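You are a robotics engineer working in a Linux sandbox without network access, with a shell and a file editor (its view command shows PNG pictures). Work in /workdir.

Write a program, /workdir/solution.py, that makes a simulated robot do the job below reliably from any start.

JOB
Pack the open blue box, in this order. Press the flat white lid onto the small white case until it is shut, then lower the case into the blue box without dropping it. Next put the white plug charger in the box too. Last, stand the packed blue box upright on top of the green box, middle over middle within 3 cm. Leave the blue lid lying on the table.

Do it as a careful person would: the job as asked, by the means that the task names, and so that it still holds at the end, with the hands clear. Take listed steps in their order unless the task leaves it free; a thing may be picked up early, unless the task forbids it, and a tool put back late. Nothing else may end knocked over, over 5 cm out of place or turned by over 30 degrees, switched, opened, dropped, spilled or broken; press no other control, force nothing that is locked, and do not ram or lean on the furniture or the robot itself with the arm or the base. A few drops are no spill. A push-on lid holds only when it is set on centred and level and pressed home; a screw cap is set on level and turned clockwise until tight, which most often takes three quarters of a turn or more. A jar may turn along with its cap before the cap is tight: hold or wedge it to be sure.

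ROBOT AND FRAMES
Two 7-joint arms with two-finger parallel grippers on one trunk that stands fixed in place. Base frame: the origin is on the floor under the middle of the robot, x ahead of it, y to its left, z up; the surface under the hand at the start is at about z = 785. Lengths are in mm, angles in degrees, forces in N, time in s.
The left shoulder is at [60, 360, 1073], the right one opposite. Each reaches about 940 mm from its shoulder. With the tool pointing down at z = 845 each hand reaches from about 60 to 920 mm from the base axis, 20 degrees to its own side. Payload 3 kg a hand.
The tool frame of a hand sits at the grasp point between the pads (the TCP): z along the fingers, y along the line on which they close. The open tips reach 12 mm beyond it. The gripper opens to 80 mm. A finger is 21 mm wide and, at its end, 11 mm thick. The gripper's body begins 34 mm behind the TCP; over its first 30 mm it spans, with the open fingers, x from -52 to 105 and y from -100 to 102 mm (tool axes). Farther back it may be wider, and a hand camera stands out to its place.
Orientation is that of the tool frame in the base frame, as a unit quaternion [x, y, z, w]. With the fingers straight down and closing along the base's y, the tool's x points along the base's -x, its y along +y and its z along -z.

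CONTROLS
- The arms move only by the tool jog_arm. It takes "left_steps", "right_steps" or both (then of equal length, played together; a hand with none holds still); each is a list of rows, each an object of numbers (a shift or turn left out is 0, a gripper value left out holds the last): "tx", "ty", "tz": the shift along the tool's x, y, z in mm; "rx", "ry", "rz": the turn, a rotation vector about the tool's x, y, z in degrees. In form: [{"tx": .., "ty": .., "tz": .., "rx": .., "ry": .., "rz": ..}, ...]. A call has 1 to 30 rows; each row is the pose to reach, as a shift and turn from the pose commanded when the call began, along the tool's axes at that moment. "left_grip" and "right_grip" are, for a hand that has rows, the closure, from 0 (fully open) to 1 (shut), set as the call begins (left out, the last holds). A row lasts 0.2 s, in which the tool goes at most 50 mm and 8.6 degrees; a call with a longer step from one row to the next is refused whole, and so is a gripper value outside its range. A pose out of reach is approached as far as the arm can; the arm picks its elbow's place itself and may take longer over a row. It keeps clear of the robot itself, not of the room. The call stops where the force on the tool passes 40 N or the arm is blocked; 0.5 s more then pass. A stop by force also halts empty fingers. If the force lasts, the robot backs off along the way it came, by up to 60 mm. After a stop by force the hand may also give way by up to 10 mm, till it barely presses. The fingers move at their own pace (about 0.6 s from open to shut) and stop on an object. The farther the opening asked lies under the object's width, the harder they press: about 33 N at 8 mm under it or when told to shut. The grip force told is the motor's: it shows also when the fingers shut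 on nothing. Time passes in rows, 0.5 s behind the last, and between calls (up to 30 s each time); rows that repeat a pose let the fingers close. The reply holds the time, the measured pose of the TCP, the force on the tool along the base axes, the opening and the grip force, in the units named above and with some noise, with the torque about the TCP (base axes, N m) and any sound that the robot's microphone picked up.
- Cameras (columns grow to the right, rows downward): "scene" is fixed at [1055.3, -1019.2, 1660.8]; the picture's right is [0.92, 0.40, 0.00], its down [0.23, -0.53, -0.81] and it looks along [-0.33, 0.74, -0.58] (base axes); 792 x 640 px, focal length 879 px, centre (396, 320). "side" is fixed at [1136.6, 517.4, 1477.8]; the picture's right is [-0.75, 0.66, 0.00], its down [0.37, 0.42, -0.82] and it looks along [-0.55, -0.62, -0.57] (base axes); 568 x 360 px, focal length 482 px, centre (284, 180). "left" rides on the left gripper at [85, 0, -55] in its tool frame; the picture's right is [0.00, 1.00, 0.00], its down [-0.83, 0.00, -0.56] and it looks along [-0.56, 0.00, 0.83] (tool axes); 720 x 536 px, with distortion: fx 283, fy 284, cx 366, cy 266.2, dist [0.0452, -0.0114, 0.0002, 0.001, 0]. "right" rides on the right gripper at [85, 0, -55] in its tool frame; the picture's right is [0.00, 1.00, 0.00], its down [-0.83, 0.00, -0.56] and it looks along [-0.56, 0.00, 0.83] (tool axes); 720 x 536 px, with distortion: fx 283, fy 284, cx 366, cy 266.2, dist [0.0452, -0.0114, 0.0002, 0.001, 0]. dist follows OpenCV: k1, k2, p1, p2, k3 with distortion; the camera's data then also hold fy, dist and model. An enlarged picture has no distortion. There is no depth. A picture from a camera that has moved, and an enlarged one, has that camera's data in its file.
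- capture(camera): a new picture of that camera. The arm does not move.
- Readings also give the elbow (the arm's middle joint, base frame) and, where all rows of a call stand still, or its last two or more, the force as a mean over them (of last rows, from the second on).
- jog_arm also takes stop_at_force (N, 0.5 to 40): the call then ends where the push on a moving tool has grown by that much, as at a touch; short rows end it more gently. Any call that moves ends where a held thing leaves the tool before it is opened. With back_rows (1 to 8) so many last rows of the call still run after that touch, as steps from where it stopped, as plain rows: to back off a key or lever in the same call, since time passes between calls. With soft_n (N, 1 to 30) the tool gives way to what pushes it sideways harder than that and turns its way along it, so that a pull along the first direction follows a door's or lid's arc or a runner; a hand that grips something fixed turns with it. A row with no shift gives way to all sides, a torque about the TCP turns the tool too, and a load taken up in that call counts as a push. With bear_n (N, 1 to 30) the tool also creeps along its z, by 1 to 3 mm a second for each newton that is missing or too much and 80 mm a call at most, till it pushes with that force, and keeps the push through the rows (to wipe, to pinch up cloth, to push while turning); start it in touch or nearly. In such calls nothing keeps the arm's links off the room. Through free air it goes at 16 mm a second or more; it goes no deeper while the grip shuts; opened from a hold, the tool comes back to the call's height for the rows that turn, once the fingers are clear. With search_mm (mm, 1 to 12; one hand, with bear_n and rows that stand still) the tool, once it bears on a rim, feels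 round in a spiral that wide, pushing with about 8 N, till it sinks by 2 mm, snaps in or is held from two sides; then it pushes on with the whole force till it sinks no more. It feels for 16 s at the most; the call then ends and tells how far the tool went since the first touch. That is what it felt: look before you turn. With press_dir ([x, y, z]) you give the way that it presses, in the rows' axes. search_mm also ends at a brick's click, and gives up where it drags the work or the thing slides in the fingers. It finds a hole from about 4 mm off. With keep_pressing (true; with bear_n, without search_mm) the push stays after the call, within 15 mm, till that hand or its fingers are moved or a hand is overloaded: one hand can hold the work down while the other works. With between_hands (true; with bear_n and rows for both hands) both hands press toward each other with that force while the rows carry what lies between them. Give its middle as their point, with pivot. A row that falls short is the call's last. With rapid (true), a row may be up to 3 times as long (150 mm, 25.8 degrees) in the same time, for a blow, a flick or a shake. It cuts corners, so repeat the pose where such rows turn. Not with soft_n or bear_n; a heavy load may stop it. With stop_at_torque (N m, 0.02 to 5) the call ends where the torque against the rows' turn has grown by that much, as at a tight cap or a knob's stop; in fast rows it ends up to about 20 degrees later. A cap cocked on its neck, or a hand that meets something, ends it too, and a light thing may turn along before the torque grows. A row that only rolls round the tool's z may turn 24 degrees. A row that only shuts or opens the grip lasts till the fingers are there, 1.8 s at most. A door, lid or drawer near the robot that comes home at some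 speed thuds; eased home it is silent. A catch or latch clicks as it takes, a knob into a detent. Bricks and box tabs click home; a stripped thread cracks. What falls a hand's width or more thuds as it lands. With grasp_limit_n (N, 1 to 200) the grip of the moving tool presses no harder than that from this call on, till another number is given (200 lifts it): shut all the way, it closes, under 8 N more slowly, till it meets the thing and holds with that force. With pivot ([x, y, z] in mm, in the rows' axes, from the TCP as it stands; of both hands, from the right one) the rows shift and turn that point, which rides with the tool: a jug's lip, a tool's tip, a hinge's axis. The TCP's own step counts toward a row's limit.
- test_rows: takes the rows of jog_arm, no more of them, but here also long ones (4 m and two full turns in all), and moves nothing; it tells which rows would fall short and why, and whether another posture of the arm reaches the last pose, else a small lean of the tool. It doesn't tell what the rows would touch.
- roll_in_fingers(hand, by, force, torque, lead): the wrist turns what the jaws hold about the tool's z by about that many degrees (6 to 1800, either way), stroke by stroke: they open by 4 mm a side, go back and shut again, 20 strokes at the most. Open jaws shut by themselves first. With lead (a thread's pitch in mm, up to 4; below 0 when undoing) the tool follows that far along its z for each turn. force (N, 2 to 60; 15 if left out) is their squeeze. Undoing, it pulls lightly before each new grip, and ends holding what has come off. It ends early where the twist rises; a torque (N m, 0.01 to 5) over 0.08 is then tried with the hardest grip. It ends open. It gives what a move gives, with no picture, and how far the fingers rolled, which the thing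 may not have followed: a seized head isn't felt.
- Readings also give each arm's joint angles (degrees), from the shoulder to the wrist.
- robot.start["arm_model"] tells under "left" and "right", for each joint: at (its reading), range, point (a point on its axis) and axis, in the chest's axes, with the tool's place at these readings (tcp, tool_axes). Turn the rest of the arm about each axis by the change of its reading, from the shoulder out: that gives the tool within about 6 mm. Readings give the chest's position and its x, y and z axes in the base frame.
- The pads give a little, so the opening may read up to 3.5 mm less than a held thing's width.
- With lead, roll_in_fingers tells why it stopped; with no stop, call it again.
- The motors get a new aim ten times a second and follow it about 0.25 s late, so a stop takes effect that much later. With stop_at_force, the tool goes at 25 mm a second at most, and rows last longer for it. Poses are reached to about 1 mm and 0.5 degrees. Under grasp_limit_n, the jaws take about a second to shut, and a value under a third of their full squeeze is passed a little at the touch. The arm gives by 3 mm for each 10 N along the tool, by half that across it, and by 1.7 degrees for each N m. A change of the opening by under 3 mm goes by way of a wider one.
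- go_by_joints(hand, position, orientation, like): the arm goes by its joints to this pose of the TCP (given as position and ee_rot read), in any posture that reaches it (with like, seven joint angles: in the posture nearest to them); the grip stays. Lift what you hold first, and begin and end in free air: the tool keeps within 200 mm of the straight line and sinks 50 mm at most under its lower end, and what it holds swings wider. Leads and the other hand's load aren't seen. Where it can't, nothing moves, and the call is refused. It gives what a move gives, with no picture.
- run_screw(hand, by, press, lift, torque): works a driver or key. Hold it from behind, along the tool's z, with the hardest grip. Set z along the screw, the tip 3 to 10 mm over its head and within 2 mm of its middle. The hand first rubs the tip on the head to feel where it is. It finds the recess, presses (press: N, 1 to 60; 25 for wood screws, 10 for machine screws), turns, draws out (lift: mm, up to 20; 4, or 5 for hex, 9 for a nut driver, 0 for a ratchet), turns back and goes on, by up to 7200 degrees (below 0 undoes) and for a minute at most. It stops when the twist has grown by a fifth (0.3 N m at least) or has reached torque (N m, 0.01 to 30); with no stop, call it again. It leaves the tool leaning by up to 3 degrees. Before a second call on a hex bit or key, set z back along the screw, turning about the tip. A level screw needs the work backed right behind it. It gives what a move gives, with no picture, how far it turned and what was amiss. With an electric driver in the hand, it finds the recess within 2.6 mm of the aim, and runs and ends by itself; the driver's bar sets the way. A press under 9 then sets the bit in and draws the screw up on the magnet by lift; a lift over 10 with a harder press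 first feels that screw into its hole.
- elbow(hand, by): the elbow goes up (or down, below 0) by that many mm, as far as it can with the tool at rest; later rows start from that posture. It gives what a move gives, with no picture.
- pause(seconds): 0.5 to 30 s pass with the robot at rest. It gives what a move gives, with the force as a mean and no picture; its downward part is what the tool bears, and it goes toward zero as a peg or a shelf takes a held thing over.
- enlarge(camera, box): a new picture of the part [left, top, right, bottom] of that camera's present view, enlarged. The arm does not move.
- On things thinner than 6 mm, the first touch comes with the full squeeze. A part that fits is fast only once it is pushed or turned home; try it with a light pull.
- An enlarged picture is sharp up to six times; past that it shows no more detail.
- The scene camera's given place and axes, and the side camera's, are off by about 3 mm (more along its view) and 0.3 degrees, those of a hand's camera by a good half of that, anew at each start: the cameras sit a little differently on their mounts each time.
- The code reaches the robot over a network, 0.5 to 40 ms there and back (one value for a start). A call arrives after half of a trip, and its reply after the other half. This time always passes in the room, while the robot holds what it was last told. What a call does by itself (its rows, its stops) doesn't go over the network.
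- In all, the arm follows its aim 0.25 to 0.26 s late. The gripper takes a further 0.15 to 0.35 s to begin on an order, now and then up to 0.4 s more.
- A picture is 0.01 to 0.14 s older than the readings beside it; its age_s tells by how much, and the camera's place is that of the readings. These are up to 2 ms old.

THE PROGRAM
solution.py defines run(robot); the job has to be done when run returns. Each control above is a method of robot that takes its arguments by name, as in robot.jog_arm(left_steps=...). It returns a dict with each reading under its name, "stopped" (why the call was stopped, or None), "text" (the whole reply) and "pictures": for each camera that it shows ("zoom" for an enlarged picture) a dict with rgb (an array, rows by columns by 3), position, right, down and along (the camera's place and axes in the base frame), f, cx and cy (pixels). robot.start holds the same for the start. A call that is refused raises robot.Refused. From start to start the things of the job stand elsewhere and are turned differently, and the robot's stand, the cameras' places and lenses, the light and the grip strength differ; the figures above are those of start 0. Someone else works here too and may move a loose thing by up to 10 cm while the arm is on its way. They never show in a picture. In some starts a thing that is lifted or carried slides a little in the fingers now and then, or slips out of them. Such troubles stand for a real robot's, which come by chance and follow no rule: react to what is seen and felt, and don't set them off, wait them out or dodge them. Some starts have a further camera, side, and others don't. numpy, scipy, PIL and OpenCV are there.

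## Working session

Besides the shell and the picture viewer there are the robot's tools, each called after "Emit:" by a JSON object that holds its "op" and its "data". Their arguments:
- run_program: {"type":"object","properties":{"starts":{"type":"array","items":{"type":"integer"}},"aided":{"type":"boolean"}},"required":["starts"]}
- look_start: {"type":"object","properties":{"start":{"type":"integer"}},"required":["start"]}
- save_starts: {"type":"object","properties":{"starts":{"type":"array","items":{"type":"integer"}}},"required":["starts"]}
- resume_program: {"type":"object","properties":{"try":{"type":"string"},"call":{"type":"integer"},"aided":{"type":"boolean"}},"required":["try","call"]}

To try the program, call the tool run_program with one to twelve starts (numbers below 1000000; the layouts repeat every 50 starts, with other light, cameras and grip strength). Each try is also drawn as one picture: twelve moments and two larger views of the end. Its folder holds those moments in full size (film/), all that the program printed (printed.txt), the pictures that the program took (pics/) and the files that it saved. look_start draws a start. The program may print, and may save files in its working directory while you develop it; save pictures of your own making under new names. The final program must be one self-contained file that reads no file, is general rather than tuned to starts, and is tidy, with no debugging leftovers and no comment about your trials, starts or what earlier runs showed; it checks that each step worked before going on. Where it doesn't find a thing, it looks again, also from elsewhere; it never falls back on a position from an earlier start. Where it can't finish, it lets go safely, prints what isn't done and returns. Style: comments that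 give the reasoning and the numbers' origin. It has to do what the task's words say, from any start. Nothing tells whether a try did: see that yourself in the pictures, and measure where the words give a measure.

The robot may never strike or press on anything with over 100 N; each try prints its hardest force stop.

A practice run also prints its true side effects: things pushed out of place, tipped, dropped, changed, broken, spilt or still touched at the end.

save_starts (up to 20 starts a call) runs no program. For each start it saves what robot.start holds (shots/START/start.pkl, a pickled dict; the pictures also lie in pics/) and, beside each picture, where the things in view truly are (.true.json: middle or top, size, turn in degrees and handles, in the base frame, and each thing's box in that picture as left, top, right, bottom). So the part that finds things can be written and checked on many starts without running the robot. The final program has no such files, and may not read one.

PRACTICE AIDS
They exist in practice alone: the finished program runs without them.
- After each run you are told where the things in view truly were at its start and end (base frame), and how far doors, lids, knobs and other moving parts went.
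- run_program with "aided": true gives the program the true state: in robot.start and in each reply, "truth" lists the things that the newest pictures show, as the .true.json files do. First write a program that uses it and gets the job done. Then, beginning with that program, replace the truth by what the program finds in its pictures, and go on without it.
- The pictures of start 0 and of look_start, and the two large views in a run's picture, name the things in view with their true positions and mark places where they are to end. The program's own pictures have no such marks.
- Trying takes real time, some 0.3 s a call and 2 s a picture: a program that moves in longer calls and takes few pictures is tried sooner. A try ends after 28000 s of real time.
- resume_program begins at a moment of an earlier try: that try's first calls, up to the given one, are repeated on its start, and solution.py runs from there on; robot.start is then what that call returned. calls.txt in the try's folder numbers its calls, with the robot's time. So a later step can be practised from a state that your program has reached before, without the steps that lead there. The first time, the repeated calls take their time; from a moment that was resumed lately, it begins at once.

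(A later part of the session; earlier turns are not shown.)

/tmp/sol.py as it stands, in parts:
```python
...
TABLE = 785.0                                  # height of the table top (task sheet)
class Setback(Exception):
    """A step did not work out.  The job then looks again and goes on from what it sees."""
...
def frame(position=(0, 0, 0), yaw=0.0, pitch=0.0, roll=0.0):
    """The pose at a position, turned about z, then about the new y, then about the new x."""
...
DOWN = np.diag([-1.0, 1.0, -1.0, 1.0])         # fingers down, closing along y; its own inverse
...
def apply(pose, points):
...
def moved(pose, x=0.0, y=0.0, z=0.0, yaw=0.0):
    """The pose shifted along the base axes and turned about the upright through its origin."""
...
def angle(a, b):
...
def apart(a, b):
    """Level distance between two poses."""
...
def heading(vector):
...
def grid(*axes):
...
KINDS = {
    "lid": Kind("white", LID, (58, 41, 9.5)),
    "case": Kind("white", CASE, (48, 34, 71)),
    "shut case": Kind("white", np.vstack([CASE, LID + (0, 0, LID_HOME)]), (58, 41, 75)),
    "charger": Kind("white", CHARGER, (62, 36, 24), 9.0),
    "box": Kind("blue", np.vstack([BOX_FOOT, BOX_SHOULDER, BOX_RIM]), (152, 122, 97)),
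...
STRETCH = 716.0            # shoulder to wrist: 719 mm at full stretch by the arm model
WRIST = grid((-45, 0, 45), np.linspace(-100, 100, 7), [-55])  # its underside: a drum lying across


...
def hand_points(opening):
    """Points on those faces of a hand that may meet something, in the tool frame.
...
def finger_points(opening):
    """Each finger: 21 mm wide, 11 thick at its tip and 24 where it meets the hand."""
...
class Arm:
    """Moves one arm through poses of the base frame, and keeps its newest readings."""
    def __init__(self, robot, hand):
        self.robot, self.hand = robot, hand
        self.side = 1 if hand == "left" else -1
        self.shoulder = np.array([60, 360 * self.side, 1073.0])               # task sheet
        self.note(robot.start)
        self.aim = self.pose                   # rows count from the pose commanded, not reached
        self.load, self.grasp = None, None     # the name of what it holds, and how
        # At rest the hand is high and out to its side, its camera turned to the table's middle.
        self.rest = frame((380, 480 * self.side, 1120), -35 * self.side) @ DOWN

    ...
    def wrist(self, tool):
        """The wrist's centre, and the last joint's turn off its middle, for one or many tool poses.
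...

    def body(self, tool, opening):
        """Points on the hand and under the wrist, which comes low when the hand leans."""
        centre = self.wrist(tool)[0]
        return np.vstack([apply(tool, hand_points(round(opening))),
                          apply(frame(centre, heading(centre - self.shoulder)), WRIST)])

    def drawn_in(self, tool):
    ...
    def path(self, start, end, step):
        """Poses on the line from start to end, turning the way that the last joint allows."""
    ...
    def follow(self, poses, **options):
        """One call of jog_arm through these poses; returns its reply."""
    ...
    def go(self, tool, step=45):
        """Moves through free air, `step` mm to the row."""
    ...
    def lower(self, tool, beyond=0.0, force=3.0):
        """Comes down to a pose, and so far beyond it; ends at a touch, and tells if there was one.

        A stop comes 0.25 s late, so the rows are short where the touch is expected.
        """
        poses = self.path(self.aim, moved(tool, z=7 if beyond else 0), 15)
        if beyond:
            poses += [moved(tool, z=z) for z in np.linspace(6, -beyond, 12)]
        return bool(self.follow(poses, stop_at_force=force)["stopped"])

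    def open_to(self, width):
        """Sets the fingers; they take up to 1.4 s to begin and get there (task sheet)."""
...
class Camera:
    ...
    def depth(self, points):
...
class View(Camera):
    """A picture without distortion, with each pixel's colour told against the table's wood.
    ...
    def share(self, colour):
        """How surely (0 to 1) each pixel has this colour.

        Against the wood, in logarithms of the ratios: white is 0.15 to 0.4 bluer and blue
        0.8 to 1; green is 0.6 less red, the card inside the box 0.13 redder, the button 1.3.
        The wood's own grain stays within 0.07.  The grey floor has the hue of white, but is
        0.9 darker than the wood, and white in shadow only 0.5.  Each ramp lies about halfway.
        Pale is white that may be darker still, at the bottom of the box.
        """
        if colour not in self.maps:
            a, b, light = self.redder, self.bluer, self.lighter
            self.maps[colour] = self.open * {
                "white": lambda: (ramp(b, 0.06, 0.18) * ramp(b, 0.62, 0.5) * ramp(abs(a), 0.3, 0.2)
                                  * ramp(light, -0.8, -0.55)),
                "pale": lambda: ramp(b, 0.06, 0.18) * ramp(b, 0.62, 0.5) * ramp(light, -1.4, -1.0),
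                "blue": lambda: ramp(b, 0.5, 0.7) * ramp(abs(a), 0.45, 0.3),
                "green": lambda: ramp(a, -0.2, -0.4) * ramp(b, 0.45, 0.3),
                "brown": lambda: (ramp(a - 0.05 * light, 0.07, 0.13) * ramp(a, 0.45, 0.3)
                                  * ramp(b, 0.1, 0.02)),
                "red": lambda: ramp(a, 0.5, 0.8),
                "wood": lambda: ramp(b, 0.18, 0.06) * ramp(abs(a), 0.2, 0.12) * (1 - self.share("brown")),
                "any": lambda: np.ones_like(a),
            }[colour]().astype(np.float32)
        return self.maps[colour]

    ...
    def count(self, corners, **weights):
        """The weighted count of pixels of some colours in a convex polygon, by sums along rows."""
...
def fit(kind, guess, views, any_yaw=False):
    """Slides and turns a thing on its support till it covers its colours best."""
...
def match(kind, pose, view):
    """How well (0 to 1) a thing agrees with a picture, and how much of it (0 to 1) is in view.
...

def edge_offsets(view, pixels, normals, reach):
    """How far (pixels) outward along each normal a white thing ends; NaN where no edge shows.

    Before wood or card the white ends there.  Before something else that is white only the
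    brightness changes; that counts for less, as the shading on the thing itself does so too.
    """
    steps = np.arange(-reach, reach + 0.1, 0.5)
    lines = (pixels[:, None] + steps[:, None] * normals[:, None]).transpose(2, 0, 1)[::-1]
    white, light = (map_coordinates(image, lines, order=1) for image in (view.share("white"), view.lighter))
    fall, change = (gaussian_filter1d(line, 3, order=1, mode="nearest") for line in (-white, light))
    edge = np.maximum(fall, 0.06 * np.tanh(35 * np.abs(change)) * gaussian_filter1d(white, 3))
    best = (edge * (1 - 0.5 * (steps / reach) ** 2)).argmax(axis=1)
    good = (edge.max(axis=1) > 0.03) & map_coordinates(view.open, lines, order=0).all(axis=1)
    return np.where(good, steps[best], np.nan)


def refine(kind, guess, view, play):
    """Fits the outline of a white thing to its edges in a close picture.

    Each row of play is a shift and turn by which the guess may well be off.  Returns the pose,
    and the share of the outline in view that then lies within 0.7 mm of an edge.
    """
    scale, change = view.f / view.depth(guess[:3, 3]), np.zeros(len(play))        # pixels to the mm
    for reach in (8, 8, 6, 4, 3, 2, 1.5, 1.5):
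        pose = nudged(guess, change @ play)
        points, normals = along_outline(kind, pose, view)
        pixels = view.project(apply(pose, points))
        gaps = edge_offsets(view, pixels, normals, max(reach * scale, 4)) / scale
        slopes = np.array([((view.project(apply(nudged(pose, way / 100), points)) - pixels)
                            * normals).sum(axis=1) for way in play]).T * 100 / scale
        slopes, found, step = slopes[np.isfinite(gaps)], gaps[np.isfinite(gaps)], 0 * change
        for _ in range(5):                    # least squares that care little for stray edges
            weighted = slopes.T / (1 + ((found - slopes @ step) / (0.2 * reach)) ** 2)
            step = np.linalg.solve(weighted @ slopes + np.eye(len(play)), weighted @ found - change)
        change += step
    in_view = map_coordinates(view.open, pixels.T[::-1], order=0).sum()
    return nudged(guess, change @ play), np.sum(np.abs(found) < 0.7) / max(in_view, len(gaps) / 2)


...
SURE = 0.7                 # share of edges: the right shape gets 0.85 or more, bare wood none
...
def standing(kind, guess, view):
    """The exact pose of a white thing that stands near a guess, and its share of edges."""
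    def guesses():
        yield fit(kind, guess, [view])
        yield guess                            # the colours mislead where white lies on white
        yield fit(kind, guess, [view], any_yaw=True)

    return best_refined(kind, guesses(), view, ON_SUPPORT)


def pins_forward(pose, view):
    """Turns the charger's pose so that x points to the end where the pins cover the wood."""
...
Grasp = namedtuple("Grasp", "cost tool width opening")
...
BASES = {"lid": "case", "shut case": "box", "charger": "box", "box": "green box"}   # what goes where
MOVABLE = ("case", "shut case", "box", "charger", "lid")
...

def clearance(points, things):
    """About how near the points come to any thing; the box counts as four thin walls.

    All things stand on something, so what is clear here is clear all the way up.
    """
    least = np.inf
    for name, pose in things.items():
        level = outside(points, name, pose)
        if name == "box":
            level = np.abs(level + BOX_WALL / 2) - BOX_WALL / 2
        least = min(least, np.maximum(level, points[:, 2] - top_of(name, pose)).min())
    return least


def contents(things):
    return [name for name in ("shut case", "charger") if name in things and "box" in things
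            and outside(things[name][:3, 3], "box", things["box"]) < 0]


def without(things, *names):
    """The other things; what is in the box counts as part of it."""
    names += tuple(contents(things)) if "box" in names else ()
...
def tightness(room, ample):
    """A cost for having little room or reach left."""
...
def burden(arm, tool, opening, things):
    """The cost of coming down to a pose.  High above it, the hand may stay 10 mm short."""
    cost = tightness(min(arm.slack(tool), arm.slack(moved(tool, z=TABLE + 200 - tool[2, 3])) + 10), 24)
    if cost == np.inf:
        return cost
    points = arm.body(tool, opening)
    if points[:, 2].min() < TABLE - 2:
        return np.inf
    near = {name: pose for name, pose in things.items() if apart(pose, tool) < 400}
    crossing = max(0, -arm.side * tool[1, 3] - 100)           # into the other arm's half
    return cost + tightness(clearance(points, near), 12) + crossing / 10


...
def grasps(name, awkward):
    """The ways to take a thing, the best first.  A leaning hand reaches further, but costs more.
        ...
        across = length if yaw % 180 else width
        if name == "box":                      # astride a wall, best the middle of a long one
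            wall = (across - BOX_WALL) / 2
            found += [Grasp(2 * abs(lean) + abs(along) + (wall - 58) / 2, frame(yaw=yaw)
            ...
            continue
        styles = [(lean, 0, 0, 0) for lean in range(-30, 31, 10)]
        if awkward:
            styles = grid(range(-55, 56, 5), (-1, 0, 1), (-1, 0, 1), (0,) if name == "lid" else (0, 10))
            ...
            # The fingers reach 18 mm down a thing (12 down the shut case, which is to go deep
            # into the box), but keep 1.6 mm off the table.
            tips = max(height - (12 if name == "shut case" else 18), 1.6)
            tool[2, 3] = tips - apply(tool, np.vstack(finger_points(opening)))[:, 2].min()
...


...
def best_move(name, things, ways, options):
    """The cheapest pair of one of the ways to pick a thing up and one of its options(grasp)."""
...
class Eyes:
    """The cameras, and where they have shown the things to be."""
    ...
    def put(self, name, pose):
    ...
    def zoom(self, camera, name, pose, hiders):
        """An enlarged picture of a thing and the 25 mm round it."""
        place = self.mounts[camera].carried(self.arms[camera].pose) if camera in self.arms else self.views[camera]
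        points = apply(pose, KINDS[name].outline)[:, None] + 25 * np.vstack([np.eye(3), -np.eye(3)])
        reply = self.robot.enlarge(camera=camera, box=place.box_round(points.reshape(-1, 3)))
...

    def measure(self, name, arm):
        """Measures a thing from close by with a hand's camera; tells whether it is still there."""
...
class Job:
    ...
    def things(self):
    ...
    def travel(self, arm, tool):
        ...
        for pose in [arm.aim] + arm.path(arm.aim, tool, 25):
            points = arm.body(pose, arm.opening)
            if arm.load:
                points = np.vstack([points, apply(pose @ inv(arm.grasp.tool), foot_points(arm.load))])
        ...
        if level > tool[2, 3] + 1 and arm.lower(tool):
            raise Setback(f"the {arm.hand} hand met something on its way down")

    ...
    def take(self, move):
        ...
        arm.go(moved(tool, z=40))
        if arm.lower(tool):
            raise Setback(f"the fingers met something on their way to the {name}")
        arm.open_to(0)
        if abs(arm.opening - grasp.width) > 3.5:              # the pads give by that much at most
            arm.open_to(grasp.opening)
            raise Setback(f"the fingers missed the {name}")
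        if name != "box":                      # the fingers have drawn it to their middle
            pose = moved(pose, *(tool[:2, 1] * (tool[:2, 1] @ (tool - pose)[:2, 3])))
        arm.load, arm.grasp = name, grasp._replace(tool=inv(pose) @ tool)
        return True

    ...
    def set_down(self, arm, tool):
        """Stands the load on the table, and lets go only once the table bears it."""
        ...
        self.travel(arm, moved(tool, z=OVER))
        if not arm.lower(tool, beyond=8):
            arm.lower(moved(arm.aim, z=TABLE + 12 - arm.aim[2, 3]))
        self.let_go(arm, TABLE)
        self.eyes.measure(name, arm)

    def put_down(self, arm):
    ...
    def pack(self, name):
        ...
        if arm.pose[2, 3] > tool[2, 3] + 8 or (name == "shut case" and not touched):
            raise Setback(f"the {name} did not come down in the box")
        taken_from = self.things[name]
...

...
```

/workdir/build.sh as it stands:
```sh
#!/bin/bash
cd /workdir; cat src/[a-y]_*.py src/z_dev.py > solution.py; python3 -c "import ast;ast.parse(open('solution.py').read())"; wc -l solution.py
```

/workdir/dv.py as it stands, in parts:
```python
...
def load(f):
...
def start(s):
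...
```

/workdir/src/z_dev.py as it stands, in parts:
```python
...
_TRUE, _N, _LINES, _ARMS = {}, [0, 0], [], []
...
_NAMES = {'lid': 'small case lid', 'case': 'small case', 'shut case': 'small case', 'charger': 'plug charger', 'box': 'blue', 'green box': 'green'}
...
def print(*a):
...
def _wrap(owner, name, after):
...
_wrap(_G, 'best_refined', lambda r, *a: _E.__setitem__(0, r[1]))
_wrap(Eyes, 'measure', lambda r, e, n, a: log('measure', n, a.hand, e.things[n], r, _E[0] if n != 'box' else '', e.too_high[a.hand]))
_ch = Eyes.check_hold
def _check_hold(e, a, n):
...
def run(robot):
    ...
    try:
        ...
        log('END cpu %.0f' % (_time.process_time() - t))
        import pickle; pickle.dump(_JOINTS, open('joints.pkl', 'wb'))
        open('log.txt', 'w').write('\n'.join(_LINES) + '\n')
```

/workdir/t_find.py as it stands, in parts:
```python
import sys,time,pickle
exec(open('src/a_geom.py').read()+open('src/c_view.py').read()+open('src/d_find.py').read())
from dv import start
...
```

```bash
cd /workdir; cp -r src src_v2; python3 - <<'E'
def sub(f,a,b,n=1):
    s=open(f).read(); assert s.count(a)>=1,(f,a); assert n!=1 or s.count(a)==1,(f,a,s.count(a)); open(f,'w').write(s.replace(a,b))
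B='src/b_arm.py'
sub(B,'''WRIST = grid((-45, 0, 45), np.linspace(-100, 100, 7), [-55])  # its underside: a drum lying across
''','')
sub(B,'''        self.load, self.grasp = None, None     # the name of what it holds, and how
''','''        self.load, self.grasp = None, None     # the name of what it holds, and how
        self.failed = []                       # poses that it could not get down to
''')
sub(B,'''    def body(self, tool, opening):
        """Points on the hand and under the wrist, which comes low when the hand leans."""
        centre = self.wrist(tool)[0]
        return np.vstack([apply(tool, hand_points(round(opening))),
                          apply(frame(centre, heading(centre - self.shoulder)), WRIST)])
''','''    def forearm(self, tool):
        """Points under the wrist and the end of the forearm, which come low when the hand leans.

        They form a drum of 55 mm radius that stands out 130 mm toward the robot's middle and 85
        away from it.  The elbow's swing may tip its long end down by 1 in 6 more.
        """
        centre = self.wrist(tool)[0]
        ahead = (centre - self.shoulder) / np.linalg.norm(centre - self.shoulder)
        inward = self.side * np.cross(ahead, tool[:3, 2])
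        points = grid(np.linspace(-110, 40, 6), np.linspace(-85, 130, 8), [-55])
        points[:, 2] -= np.maximum(points[:, 1], 0) / 6
        return centre + points @ np.array([ahead, -inward / np.linalg.norm(inward), (0, 0, 1)])
''')
sub(B,'''        return bool(self.follow(poses, stop_at_force=force)["stopped"])
''','''        stopped = self.follow(poses, stop_at_force=force)["stopped"]
        if "blocked" in stopped if stopped else self.pose[2, 3] > poses[-1][2, 3] + 4:
            self.give_up(tool, f"the {self.hand} arm was held up on its way down")
        return bool(stopped)

    def give_up(self, tool, why):
        """Backs away upward, and notes the pose so that the next plan prefers another."""
        self.failed.append(tool)
        self.go(moved(self.pose, z=30), 15)
        raise Setback(why)
''')
P='src/e_plan.py'
sub(P,'''def clearance(points, things):
    """About how near the points come to any thing; the box counts as four thin walls.
''','''def clearance(points, things, hollow=True):
    """About how near the points come to any thing; a hollow box counts as four thin walls.
''')
sub(P,'''        if name == "box":
            level = np.abs''','''        if name == "box" and hollow:
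            level = np.abs''')
sub(P,'''    points = arm.body(tool, opening)
    if points[:, 2].min() < TABLE - 2:
        return np.inf
    near = {name: pose for name, pose in things.items() if apart(pose, tool) < 400}
    crossing = max(0, -arm.side * tool[1, 3] - 100)           # into the other arm's half
    return cost + tightness(clearance(points, near), 12) + crossing / 10
''','''    hand, forearm = apply(tool, hand_points(round(opening))), arm.forearm(tool)
    if min(hand[:, 2].min(), forearm[:, 2].min()) < TABLE - 2:
        return np.inf
    room = clearance(hand, {name: pose for name, pose in things.items() if apart(pose, tool) < 280})
    if forearm[:, 2].min() < TABLE + 120:
        room = min(room, clearance(forearm, things, hollow=False))
    crossing = max(0, -arm.side * tool[1, 3] - 100)           # into the other arm's half
    failures = sum(apart(tool, pose) < 12 and angle(tool, pose) < 12 for pose in arm.failed)
    return cost + tightness(room, 12) + crossing / 10 + 100 * failures
''')
sub(P,'''        styles = [(lean, 0, 0, 0) for lean in range(-30, 31, 10)]
''','''        most = 10 if name == "lid" else 30     # else the camera sees the lid against the grey floor
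        styles = [(lean, 0, 0, 0) for lean in range(-most, most + 1, 10)]
''')
sub(P,'keep 1.6 mm off','keep 2.2 mm off'); sub(P,'else 18), 1.6)','else 18), 2.2)')
J='src/g_job.py'
sub(J,'''            points = arm.body(pose, arm.opening)
''','''            points = np.vstack([apply(pose, hand_points(round(arm.opening))), arm.forearm(pose)])
''')
sub(J,'''            raise Setback(f"the {arm.hand} hand met something on its way down")''','''            arm.give_up(tool, f"the {arm.hand} hand met something on its way down")''')
sub(J,'''        if arm.lower(tool):
            raise Setback(f"the fingers met something on their way to the {name}")
        arm.open_to(0)
        if abs(arm.opening - grasp.width) > 3.5:              # the pads give by that much at most
            arm.open_to(grasp.opening)
            raise Setback(f"the fingers missed the {name}")
''','''        if arm.lower(tool):
            if arm.pose[2, 3] > tool[2, 3] + 2:
                arm.give_up(tool, f"the fingers met something on their way to the {name}")
            arm.go(moved(tool, z=1))           # that was the table
        arm.open_to(0)
        if abs(arm.opening - grasp.width) > 3.5:              # the pads give by that much at most
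            arm.open_to(grasp.opening)
            arm.give_up(tool, f"the fingers missed the {name}")
''')
sub(J,'''        if not arm.lower(tool, beyond=8):
            arm.lower(moved(arm.aim, z=TABLE + 12 - arm.aim[2, 3]))
        self.let_go''','''        if not arm.lower(tool, beyond=8):
            arm.lower(moved(arm.aim, z=TABLE + 12 - arm.aim[2, 3]))
        if arm.pose[2, 3] > tool[2, 3] + 15:
            arm.give_up(tool, f"the {name} did not come down on the table")
        self.let_go''')
sub(J,'''            raise Setback(f"the {name} did not come down in the box")''','''            arm.give_up(tool, f"the {name} did not come down in the box")''')
V='src/c_view.py'
sub(V,'''                "red": lambda''','''                "box": lambda: np.maximum(self.share("blue"), self.share("brown")),
                "red": lambda''')
sub(V,'''def edge_offsets(view, pixels, normals, reach):
    """How far (pixels) outward along each normal a white thing ends; NaN where no edge shows.

    Before wood or card the white ends there.  Before something else that is white only the
    brightness changes; that counts for less, as the shading on the thing itself does so too.
    """''','''def edge_offsets(view, colour, pixels, normals, reach):
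    """How far (pixels) outward along each normal a thing ends; NaN where no edge shows.

    Mostly its colour ends there.  Before something else of that colour only the brightness
    changes; that counts for less, as the shading on the thing itself does so too.
    """''')
sub(V,'''    white, light = (map_coordinates(image, lines, order=1) for image in (view.share("white"), view.lighter))
    fall, change = (gaussian_filter1d(line, 3, order=1, mode="nearest") for line in (-white, light))
    edge = np.maximum(fall, 0.06 * np.tanh(35 * np.abs(change)) * gaussian_filter1d(white, 3))''','''    own, light = (map_coordinates(image, lines, order=1) for image in (view.share(colour), view.lighter))
    fall, change = (gaussian_filter1d(line, 3, order=1, mode="nearest") for line in (-own, light))
    edge = np.maximum(fall, 0.06 * np.tanh(35 * np.abs(change)) * gaussian_filter1d(own, 3))''')
sub(V,'''    """Fits the outline of a white thing to its edges in a close picture.

    Each row of play is a shift and turn by which the guess may well be off.  Returns the pose,
    and the share of the outline in view that then lies within 0.7 mm of an edge.
    """
    scale, change = view.f / view.depth(guess[:3, 3]), np.zeros(len(play))        # pixels to the mm
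''','''    """Fits the outline of a white thing, or of the box, to its edges in a close picture.

    Each row of play is a shift and turn by which the guess may well be off.  Returns the pose,
    and the share of the outline in view that then lies within 0.7 units of an edge.  The unit
    is a mm, and 2.5 mm for the box, which is that much larger.
    """
    colour, unit = ("box", 2.5) if kind == "box" else ("white", 1.0)
    scale, change = unit * view.f / view.depth(guess[:3, 3]), np.zeros(len(play))  # pixels to the unit
''')
sub(V,'edge_offsets(view, pixels','edge_offsets(view, colour, pixels')
sub('src/d_find.py','"""The exact pose of a white thing that','"""The exact pose of a thing that')
L='src/f_look.py'
sub(L,'''        """An enlarged picture of a thing and the 25 mm round it."""''','''        """An enlarged picture of a thing, with so much round it that it may be well off the pose."""''')
sub(L,'''        points = apply(pose, KINDS[name].outline)[:, None] + 25 * np.vstack([np.eye(3), -np.eye(3)])''','''        spare = (15 + KINDS[name].size[0] / 5) * np.vstack([np.eye(3), -np.eye(3)])
        points = apply(pose, KINDS[name].outline)[:, None] + spare''')
sub(L,'''        if name == "box":
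            pose = fit(name, guess, [view])
            good, shown = match(name, pose, view)
            if good < 0.75 or shown < 0.3:
                return False
        else:
            pose, edges = standing(name, guess, view)
            if edges < SURE:
                return False
            # Its height is known better than it is seen, so the difference is the camera's.
            self.too_high[arm.hand] = pose[2, 3] - guess[2, 3]
            pose = pins_forward(pose, view) if name == "charger" else pose
''','''        pose, edges = standing(name, moved(guess, z=self.too_high[arm.hand]), view)
        if edges < SURE:
            return False
        if name != "box":      # its height is known better than it is seen: the error is the camera's
            self.too_high[arm.hand] = pose[2, 3] - guess[2, 3]
        pose = pins_forward(pose, view) if name == "charger" else pose
''')
Z='src/z_dev.py'
sub(Z,"_E[0] if n != 'box' else ''","_E[0]")
sub(Z,"_ch = Eyes.check_hold","""_DUMP = []
_wrap(Eyes, 'zoom', lambda r, e, c, n, p, h: _DUMP.append(dict(n=_N[0], cam=c, name=n, guess=p, hiders=h, wood=e.views[c].wood, high=e.too_high.get(c), true=_TRUE.get(_NAMES.get(n)), tool=e.arms[c].pose if c in e.arms else None, load=e.arms[c].load if c in e.arms else None)))
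_ch = Eyes.check_hold""")
sub(Z,"pickle.dump(_JOINTS, open('joints.pkl', 'wb'))","pickle.dump((_JOINTS, _DUMP), open('dump.pkl', 'wb'))")
E
cat src/[a-y]_*.py > /tmp/sol.py; cat > /tmp/v.py <<'E'
import sys; sys.path[:0]=['/tmp','/workdir']
from sol import *; import dv,pickle; from fk import fk
np.set_printoptions(precision=1,suppress=True,linewidth=200)
st,th=dv.start(14)
class Rb: start=st
for h,y in (('left',300),('right',-300)):
    f=Arm(Rb,h).forearm(frame((700,y,800))@DOWN); print(h,f.min(0),f.max(0))
P='runs/016_start14/pics/'
w=View(dv.load(P+'091_right')).wood
for n in ('124','132','157','191'):
    v=View(dv.load(P+n+'_zoom'),w)
    for d in ((0,0),(-25,8),(20,-8),(0,20)):
      for hi in (0,4.5):
        p,e=standing('box',frame((737+d[0],-103+d[1],785+hi),-25),v); print(n,d,hi,p[:3,3],round(heading(p[:,0]),1),round(e,2))
E
python3 /tmp/v.py; export OMP_NUM_THREADS=1; (python3 t_plan.py 0 20 > /tmp/p1.txt & python3 t_plan.py 20 40 > /tmp/p2.txt; wait); cat /tmp/p1.txt /tmp/p2.txt | grep -F -e '[' -e NONE
```

```text
left [491.5 175.1 925.6] [659.9 403.  965. ]
right [ 491.5 -403.   925.6] [ 659.9 -175.1  965. ]
124 (0, 0) 0 [ 740.9 -102.4  783.7] -27.5 0.86
124 (0, 0) 4.5 [ 742.4 -102.7  785.5] -27.2 0.81
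124 (-25, 8) 0 [ 741.1 -102.4  783.9] 152.5 0.85
124 (-25, 8) 4.5 [ 742.4 -102.7  785.5] 152.8 0.8
124 (20, -8) 0 [ 740.9 -102.4  783.7] 152.5 0.86
124 (20, -8) 4.5 [ 743.1 -104.1  787.1] -27.5 0.82
124 (0, 20) 0 [ 740.9 -102.4  783.8] -27.5 0.86
124 (0, 20) 4.5 [ 742.4 -102.7  785.6] -27.2 0.79
132 (0, 0) 0 [ 742.1 -103.7  784.8] -27.3 0.93
132 (0, 0) 4.5 [ 742.2 -103.4  785.9] -27.3 0.84
132 (-25, 8) 0 [ 742.1 -103.8  784.8] -27.3 0.93
132 (-25, 8) 4.5 [ 742.2 -103.4  785.8] -27.3 0.88
132 (20, -8) 0 [ 742.1 -103.8  784.8] -27.4 0.93
132 (20, -8) 4.5 [ 742.2 -103.4  785.9] -27.3 0.88
132 (0, 20) 0 [ 742.1 -103.7  784.8] -27.3 0.93
132 (0, 20) 4.5 [ 742.2 -103.4  785.9] -27.3 0.84
157 (0, 0) 0 [ 742.1 -103.8  785.3] -27.4 0.65
157 (0, 0) 4.5 [ 741.9 -104.2  786.7] -27.6 0.63
157 (-25, 8) 0 [ 742.1 -103.8  785.3] -27.4 0.65
157 (-25, 8) 4.5 [ 741.9 -104.2  786.7] -27.6 0.63
157 (20, -8) 0 [ 742.1 -103.8  785.3] -27.4 0.65
157 (20, -8) 4.5 [ 742.  -104.1  786.7] -27.6 0.63
157 (0, 20) 0 [ 742.1 -103.8  785.3] -27.4 0.65
157 (0, 20) 4.5 [ 741.9 -104.2  786.7] -27.6 0.63
191 (0, 0) 0 [731.8 -99.3 788. ] -27.4 0.7
191 (0, 0) 4.5 [731.9 -99.2 788.3] -27.4 0.7
191 (-25, 8) 0 [705.5 -85.6 788.1] -27.5 0.76
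191 (-25, 8) 4.5 [705.4 -85.5 788.3] -27.5 0.79
191 (20, -8) 0 [731.8 -99.3 788. ] -27.4 0.68
191 (20, -8) 4.5 [731.9 -99.2 788.3] -27.4 0.68
191 (0, 20) 0 [731.8 -99.3 788. ] -27.4 0.67
191 (0, 20) 4.5 [731.9 -99.2 788.3] -27.4 0.68
0 20s  | [CASE r89/35/34 d180] [LID l112/20/58 d418] r13/0/58 | r35/0/41 | [BOX r43/0/6 d152] [CHARGER r132/10/36sr d470] r37/0/36 | l24/0/6
1 13s  | [LID r49/20/58 d125] [CASE r89/25/34 d377] l15/0/58 | r33/0/41 | [CHARGER r125/10/36sr d450] r35/0/36 | r22/0/6
2 5s  | [LID l74/20/58 d294] l13/0/58 | r34/0/41 | r39/0/36 | r21/0/6
3 52s  | [CASE l61/0/34 d359] [LID l114/20/58 d501] r17/0/58 | [BOX r68/0/6 d109] r31/0/41 | [CHARGER l154/36/36sr d193] r39/0/36 | r26/0/6
4 6s  | l25/10/58 | [SHUT CASE l55/0/58 d158] r34/0/41 | [BOX r40/0/6 d118] r34/0/36 | r26/0/6
6 1s  | [CASE r47/0/48 d155] l23/10/58 | r38/0/41 | r76/20/36 | r20/0/6
8 1s  | [CASE l75/20/34 d322] l35/0/41 | r36/0/41 | l48/0/36 | l34/0/6
9 11s  | [LID l101/25/58 d465] r14/0/58 | r40/0/41 | [CHARGER r103/10/36sr d280] r35/0/36 | r22/0/6
10 2s  | l16/0/58 | [SHUT CASE l29/0/58 d140] r41/0/41 | r45/10/36 | r22/0/6
11 12s  | [LID l169/20/41s d258] l15/0/58 | l49/0/41 | l49/0/36 | r24/0/6
12 3s  | l17/0/58 | r36/0/41 | [BOX r61/0/6 d105] r37/0/36 | r23/0/6
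13 3s  | l25/10/58 | [SHUT CASE l49/0/58 d311] r34/0/41 | r35/0/36 | l31/0/6
14 6s  | [LID l138/35/58 d212] [CASE r199/41/48r d462] r23/0/58 | r33/0/41 | r42/0/36 | r24/0/6
15 5s  | [LID l89/35/41 d162] r26/10/41 | [SHUT CASE r39/10/41 d138] r30/0/41 | r34/0/36 | r22/0/6
16 1s  | [CASE r28/0/34 d124] l37/0/41 | r31/0/41 | r76/20/36 | r23/0/6
17 5s  | [LID l81/20/58 d139] r17/0/58 | r38/0/41 | r78/20/36 | r24/0/6
18 1s  | [CASE l36/0/34 d200] l25/0/58 | r31/0/41 | r48/10/36 | l26/0/6
20 2s  | [CASE r64/5/34 d279] l35/10/58 | r35/0/41 | r54/20/36 | r22/0/6
22 2s  | [CASE l31/0/48 d166] l31/10/58 | r38/0/41 | r37/0/36 | r24/0/6
27 1s  | [CASE r37/0/34 d171] l44/10/58 | r37/0/41 | r43/0/36 | r28/0/6
28 1s  | [CASE r42/0/34 d231] l22/0/58 | r35/0/41 | r38/0/36 | r24/0/6
29 6s  | [LID l118/30/58 d366] r22/0/58 | r58/0/41 | r35/0/36 | r27/0/6
30 5s  | [LID l50/20/58 d120] r17/0/58 | r36/0/41 | r35/0/36 | r25/0/6
31 1s  | [CASE r61/15/48 d262] l23/10/58 | r37/0/41 | r48/0/36 | r24/0/6
34 1s  | [CASE l83/20/34 d217] l37/10/58 | r38/0/41 | r58/20/36 | l28/0/6
35 2s  | l26/0/58 | r32/0/41 | [BOX r54/0/6 d191] l83/20/36 | r23/0/6
36 1s  | [CASE r66/15/48 d301] l25/10/58 | l40/0/41 | r62/20/36 | r21/0/6
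37 1s  | [CASE l80/20/34 d235] l32/0/41 | r34/0/41 | r35/0/36 | r20/0/6
38 4s  | l36/10/58 | r36/0/41 | [BOX r54/0/6 d235] r35/0/36 | r25/0/6
39 1s  | [CASE l66/10/34 d169] l24/10/58 | r40/0/41 | r52/10/36 | r27/0/6
```

```bash
cd /workdir; cat > ed.py <<'E'
def sub(f,a,b,n=1):
    f='/workdir/src/'+{'A':'a_geom','B':'b_arm','C':'c_view','D':'d_find','E':'e_plan','F':'f_look','G':'g_job','Z':'z_dev'}[f]+'.py'
    s=open(f).read(); assert s.count(a)>=1,(f,a); assert n!=1 or s.count(a)==1,(f,a,s.count(a)); open(f,'w').write(s.replace(a,b))
E
python3 - <<'E'
from ed import sub
sub('D','''        yield fit(kind, guess, [view], any_yaw=True)
''','''        yield fit(kind, guess, [view], any_yaw=True)
        for way in (1, -1):                    # its sides alone don't tell where it ends
            yield fit(kind, guess @ frame((way * KINDS[kind].size[0] / 6, 0, 0)), [view])
''')
sub('E','''def picks(name, things, arms, awkward=False):
    """Yields the grasps that an arm can take where the thing is now, as (cost, arm, grasp)."""
    ways = grasps(name, awkward)
''','''@functools.cache
def touches(name):
    """The ways to hold the shut fingertips 4 mm over the middle of a flat thing's top."""
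    found, tips = [], np.vstack(finger_points(0))
    for yaw, lean, roll in grid(range(0, 360, 20), range(-50, 51, 10), range(-20, 21, 10)):
        tool = frame((0, 0, 0), yaw, lean, roll) @ DOWN
        points = apply(tool, tips)
        lowest = points[points[:, 2] < points[:, 2].min() + 1].mean(axis=0)
        found.append(Grasp(abs(lean) + abs(roll), moved(tool, *((0, 0, KINDS[name].size[2] + 4.5) - lowest)), 0, 0))
    return sorted(found, key=lambda grasp: grasp.cost)


def picks(name, things, arms, ways):
    """Yields those ways that an arm can take where the thing is now, as (cost, arm, grasp)."""
''')
sub('E','''    return best_move(name, things, picks(name, things, arms), functools.partial(places, name, things))
''','''    return best_move(name, things, picks(name, things, arms, grasps(name, False)),
                     functools.partial(places, name, things))


def sliding_move(name, things, arms):
    """A move that draws a flat thing 50 mm nearer, where the fingers cannot get round it; or None."""
    if name not in ("lid", "charger") or any(picks(name, things, arms, grasps(name, True))):
        return None
    return best_move(name, things, picks(name, things, arms, touches(name)), lambda grasp: [
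        (abs(turn) / 3, moved(things[name] @ grasp.tool, *apply(frame(yaw=turn), (-50, 0, 0))))
        for turn in range(-60, 61, 30)])
''')
sub('E','''    given = [any(picks(name, things, arms)),''','''    given = [any(picks(name, things, arms, grasps(name, False))),''')
sub('E','''    given += [any(picks(other, things, arms, True)) for other in (name, BASES[name]) if other in MOVABLE]''',
'''    given += [any(picks(other, things, arms, grasps(other, True)))
              for other in (name, BASES[name]) if other in MOVABLE]''')
sub('E','''        ways = sorted(itertools.islice(picks(helper, things, arms, True), 40), key=lambda way: way[0])[:8]
''','''        ways = itertools.islice(picks(helper, things, arms, grasps(helper, True)), 40)
        ways = sorted(ways, key=lambda way: way[0])[:8]
''')
sub('B','''    def hiders(self''','''    def drag(self, shift):
        """Moves sideways while it presses down with 6 N."""
        self.follow(self.path(self.aim, moved(self.aim, *shift), 5), bear_n=6, press_dir=list(-self.aim[2, :3]))
        self.aim = self.pose

    def hiders(self''')
sub('G','''    def take(self, move):
        """Looks at a thing from close by and grips it; False if the move must be planned anew."""
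''','''    def approach(self, move):
        """Looks at a thing from close by, and comes over it.  Returns the tool's pose for the
        grasp, or None if the move must be planned anew."""
''')
sub('G','''            raise Setback(f"the {name} is not where it was")
        pose = self.things[name]
        tool = min((pose @ frame(yaw=half) @ grasp.tool for half in (0, 180)), key=lambda t: angle(t, planned))
''','''            arm.give_up(planned, f"the {name} is not where it was")
        tool = min((self.things[name] @ frame(yaw=half) @ grasp.tool for half in (0, 180)),
                   key=lambda pose: angle(pose, planned))
''')
sub('G','''            return False
        arm.go(moved(tool, z=40))
        if arm.lower(tool):
''','''            return None
        arm.go(moved(tool, z=40))
        return tool

    def take(self, move):
        """Grips a thing; False if the move must be planned anew."""
        name, arm, grasp, tool = move.name, move.arm, move.grasp, self.approach(move)
        if tool is None:
            return False
        if arm.lower(tool):
''')
sub('G','''        if name != "box":                      # the fingers have drawn it to their middle
''','''        pose = self.things[name]
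        if name != "box":                      # the fingers have drawn it to their middle
''')
sub('G','''    def fetch(self, name):''','''    def slide(self, move):
        """Draws a flat thing along under the fingertips, which hold it better than the table does."""
        name, arm = move.name, move.arm
        shift = (move.place - self.things[name] @ move.grasp.tool)[:3, 3]
        tool = self.approach(move)
        if tool is not None:
            if not arm.lower(tool, beyond=8):
                arm.give_up(tool, f"the fingertips missed the {name}")
            arm.drag(shift)
            arm.go(moved(arm.aim, z=60))
            self.eyes.put(name, moved(self.things[name], *shift))
            if not self.eyes.measure(name, arm):
                arm.give_up(tool, f"the {name} did not follow the fingertips")

    def fetch(self, name):''')
sub('G','''            if move is None:
                break
            if self.take(move):
                if direct:
                    return move.arm
                self.set_down(move.arm, move.place)
''','''            if move is None:
                move = sliding_move(name, self.things, self.arms)
                if move is None:
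                    break
                self.slide(move)
            elif self.take(move):
                if direct:
                    return move.arm
                self.set_down(move.arm, move.place)
''')
sub('G','''            raise Setback("the box is not where it was")
''','''            raise Setback("the box is not where it was")
        for other in contents(self.things):
            self.eyes.measure(other, arm)
''')
sub('F','''        for name in list(gone):
''','''        for name in ("box", "green box"):      # so large a thing may agree though it has been moved
            if name in names and name not in gone:
                self.put(name, fit(name, self.things[name], views))
        for name in list(gone):
''')
E
./build.sh; cat src/[a-y]_*.py > /tmp/sol.py; python3 /tmp/v.py | tail -8
```

```text
1441 solution.py
191 (0, 0) 0 [731.8 -99.3 788. ] -27.4 0.7
191 (0, 0) 4.5 [731.9 -99.2 788.3] -27.4 0.7
191 (-25, 8) 0 [687.5 -76.2 788.1] -27.5 0.77
191 (-25, 8) 4.5 [705.4 -85.5 788.3] -27.5 0.79
191 (20, -8) 0 [731.8 -99.3 788. ] -27.4 0.68
191 (20, -8) 4.5 [731.9 -99.2 788.3] -27.4 0.68
191 (0, 20) 0 [687.5 -76.2 788.1] -27.5 0.77
191 (0, 20) 4.5 [731.9 -99.2 788.3] -27.4 0.68
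```

Emit:
{"op": "run_program", "data": {"starts": [11,14,0,9,3,61], "aided": true}}

```text
start 11: the program ran to its end; ended at 224 s after 115 calls; force stops 0; side effects: none; picture: runs/018_start11/film.png
truly, at the start (base frame, mm): small case middle [726.0, 344.0, 820.0], turned 65.0 degrees; box middle [599.0, -161.0, 833.0], turned 115.0 degrees; plug charger middle [745.0, 31.0, 797.0], turned -111.0 degrees; box middle [480.0, 156.0, 824.0], turned -78.0 degrees; stop button middle [844.0, 358.0, 884.0], slid to 0.0 (shut 0.0, open 6.0); box lid middle [370.0, -311.0, 798.0], turned 90.0 degrees; stop button box middle [877.0, 373.0, 827.0], turned 24.0 degrees
truly, at the end (base frame, mm): small case middle [448.0, 148.0, 903.0], turned 13.0 degrees; box middle [482.0, 156.0, 912.0], turned 103.0 degrees; plug charger middle [509.0, 162.0, 899.0], turned -9.0 degrees; box middle [480.0, 156.0, 824.0], turned -78.0 degrees; box lid middle [370.0, -311.0, 798.0], turned 90.0 degrees; small case lid middle [448.0, 148.0, 938.0], turned 13.0 degrees; curled paper middle [630.0, -489.0, 803.0]
truly, parts that move: stop button slides from 0 (shut) to 6 (open) mm: 0 at the start, 0 to 0 on the way, 0 at the end; right table drawer slides from 0 (shut) to 340 (open) mm: 0 at the start, 0 to 0 on the way, 0 at the end; middle table drawer slides from 0 (shut) to 340 (open) mm: 0 at the start, 0 to 0 on the way, 0 at the end
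Done.

start 14: the program ran to its end; ended at 220 s after 138 calls; force stops 0; side effects: none; picture: runs/018_start14/film.png
truly, at the start (base frame, mm): small case middle [900.0, -8.0, 820.0], turned 98.0 degrees; box middle [716.0, -94.0, 833.0], turned 66.0 degrees; plug charger middle [782.0, -345.0, 797.0], turned -83.0 degrees; box middle [410.0, 122.0, 824.0], turned -125.0 degrees; stop button middle [844.0, 308.0, 884.0], slid to 0.0 (shut 0.0, open 6.0); box lid middle [370.0, -465.0, 798.0], turned 90.0 degrees
truly, at the end (base frame, mm): small case middle [378.0, 140.0, 903.0], turned 147.0 degrees; box middle [406.0, 122.0, 912.0], turned 58.0 degrees; plug charger middle [431.0, 107.0, 880.0], turned -32.0 degrees; box middle [410.0, 122.0, 824.0], turned -125.0 degrees; box lid middle [370.0, -465.0, 798.0], turned 90.0 degrees; small case lid middle [378.0, 140.0, 938.0], turned -33.0 degrees; curled paper middle [630.0, -539.0, 803.0]
truly, parts that move: stop button slides from 0 (shut) to 6 (open) mm: 0 at the start, 0 to 0 on the way, 0 at the end; right table drawer slides from 0 (shut) to 340 (open) mm: 0 at the start, 0 to 0 on the way, 0 at the end; middle table drawer slides from 0 (shut) to 340 (open) mm: 0 at the start, 0 to 0 on the way, 0 at the end
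Setback: the right arm was held up on its way down
Setback: the right arm was held up on its way down
Done.

start 0: the program ran to its end; ended at 293 s after 160 calls; force stops 0; side effects: none; picture: runs/018_start0/film.png
truly, at the start (base frame, mm): small case middle [873.0, -48.0, 820.0], turned -126.0 degrees; box middle [751.0, -238.0, 833.0], turned 97.0 degrees; plug charger middle [884.0, -295.0, 797.0], turned 103.0 degrees; box middle [562.0, 169.0, 824.0], turned -145.0 degrees; curled paper middle [630.0, -489.0, 803.0]; box lid middle [370.0, -472.0, 798.0], turned 90.0 degrees; stop button middle [844.0, 358.0, 884.0], slid to 0.0 (shut 0.0, open 6.0)
truly, at the end (base frame, mm): small case middle [590.0, 190.0, 903.0], turned -146.0 degrees; box middle [560.0, 170.0, 912.0], turned 124.0 degrees; plug charger middle [536.0, 154.0, 880.0], turned 34.0 degrees; box middle [562.0, 169.0, 824.0], turned -145.0 degrees; box lid middle [370.0, -472.0, 798.0], turned 90.0 degrees; small case lid middle [590.0, 190.0, 938.0], turned 34.0 degrees; curled paper middle [630.0, -489.0, 803.0]
truly, parts that move: stop button slides from 0 (shut) to 6 (open) mm: 0 at the start, 0 to 0 on the way, 0 at the end; right table drawer slides from 0 (shut) to 340 (open) mm: 0 at the start, 0 to 0 on the way, 0 at the end; middle table drawer slides from 0 (shut) to 340 (open) mm: 0 at the start, 0 to 0 on the way, 0 at the end
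Done.

start 9: the program ran to its end; ended at 204 s after 111 calls; force stops 0; side effects: none; picture: runs/018_start9/film.png
truly, at the start (base frame, mm): small case middle [636.0, -41.0, 820.0], turned -54.0 degrees; box middle [663.0, -355.0, 833.0], turned 123.0 degrees; plug charger middle [864.0, -159.0, 797.0], turned -64.0 degrees; box middle [536.0, 106.0, 824.0], turned 168.0 degrees; stop button middle [794.0, 308.0, 884.0], slid to 0.0 (shut 0.0, open 6.0); box lid middle [378.0, -400.0, 798.0], turned 90.0 degrees; stop button box middle [827.0, 322.0, 827.0], turned 24.0 degrees; small case lid middle [878.0, 150.0, 790.0], turned 90.0 degrees; curled paper middle [580.0, -539.0, 803.0]
truly, at the end (base frame, mm): small case middle [542.0, 142.0, 903.0], turned -106.0 degrees; box middle [534.0, 108.0, 912.0], turned 164.0 degrees; plug charger middle [525.0, 81.0, 880.0], turned -106.0 degrees; box middle [536.0, 106.0, 824.0], turned 168.0 degrees; box lid middle [378.0, -400.0, 798.0], turned 90.0 degrees; curled paper middle [580.0, -539.0, 803.0]; small case lid middle [542.0, 142.0, 938.0], turned 74.0 degrees
truly, parts that move: stop button slides from 0 (shut) to 6 (open) mm: 0 at the start, 0 to 0 on the way, 0 at the end; right table drawer slides from 0 (shut) to 340 (open) mm: 0 at the start, 0 to 0 on the way, 0 at the end; middle table drawer slides from 0 (shut) to 340 (open) mm: 0 at the start, 0 to 0 on the way, 0 at the end; turntable switch turns from -9 (shut) to 9 (open) degrees: -9 at the start, -9 to -9 on the way, -9 at the end
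Done.

start 3: the program ran to its end; ended at 323 s after 149 calls; force stops 0; side effects: none; picture: runs/018_start3/film.png
truly, at the start (base frame, mm): small case middle [824.0, 215.0, 820.0], turned -16.0 degrees; box middle [889.0, -290.0, 833.0], turned 8.0 degrees; plug charger middle [766.0, 73.0, 797.0], turned -82.0 degrees; box middle [586.0, 131.0, 824.0], turned -75.0 degrees; box lid middle [370.0, -442.0, 798.0], turned 90.0 degrees; stop button middle [844.0, 358.0, 884.0], slid to 0.0 (shut 0.0, open 6.0); curled paper middle [630.0, -489.0, 803.0]
truly, at the end (base frame, mm): small case middle [579.0, 166.0, 903.0], turned -75.0 degrees; box middle [588.0, 131.0, 912.0], turned 15.0 degrees; plug charger middle [596.0, 102.0, 880.0], turned -75.0 degrees; box middle [586.0, 131.0, 824.0], turned -75.0 degrees; box lid middle [370.0, -442.0, 798.0], turned 90.0 degrees; curled paper middle [630.0, -489.0, 803.0]; small case lid middle [579.0, 166.0, 938.0], turned 105.0 degrees
truly, parts that move: stop button slides from 0 (shut) to 6 (open) mm: 0 at the start, 0 to 0 on the way, 0 at the end; right table drawer slides from 0 (shut) to 340 (open) mm: 0 at the start, 0 to 0 on the way, 0 at the end; middle table drawer slides from 0 (shut) to 340 (open) mm: 0 at the start, 0 to 0 on the way, 0 at the end
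Setback: the charger is not where it was
Done.

start 61: the program ran to its end; ended at 216 s after 134 calls; force stops 0; side effects: none; picture: runs/018_start61/film.png
truly, at the start (base frame, mm): small case middle [726.0, 344.0, 820.0], turned 65.0 degrees; box middle [599.0, -161.0, 833.0], turned 115.0 degrees; plug charger middle [745.0, 31.0, 797.0], turned -111.0 degrees; box middle [480.0, 156.0, 824.0], turned -78.0 degrees; stop button middle [844.0, 358.0, 884.0], slid to 0.0 (shut 0.0, open 6.0); box lid middle [370.0, -311.0, 798.0], turned 90.0 degrees; stop button box middle [877.0, 373.0, 827.0], turned 24.0 degrees
truly, at the end (base frame, mm): small case middle [517.0, 164.0, 903.0], turned 13.0 degrees; box middle [482.0, 157.0, 912.0], turned 103.0 degrees; plug charger middle [455.0, 150.0, 880.0], turned -167.0 degrees; box middle [480.0, 156.0, 824.0], turned -78.0 degrees; box lid middle [370.0, -311.0, 798.0], turned 90.0 degrees; small case lid middle [517.0, 164.0, 938.0], turned 13.0 degrees; curled paper middle [630.0, -489.0, 803.0]
truly, parts that move: stop button slides from 0 (shut) to 6 (open) mm: 0 at the start, 0 to 0 on the way, 0 at the end; right table drawer slides from 0 (shut) to 340 (open) mm: 0 at the start, 0 to 0 on the way, 0 at the end
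Setback: the charger did not come down in the box
Done.
```

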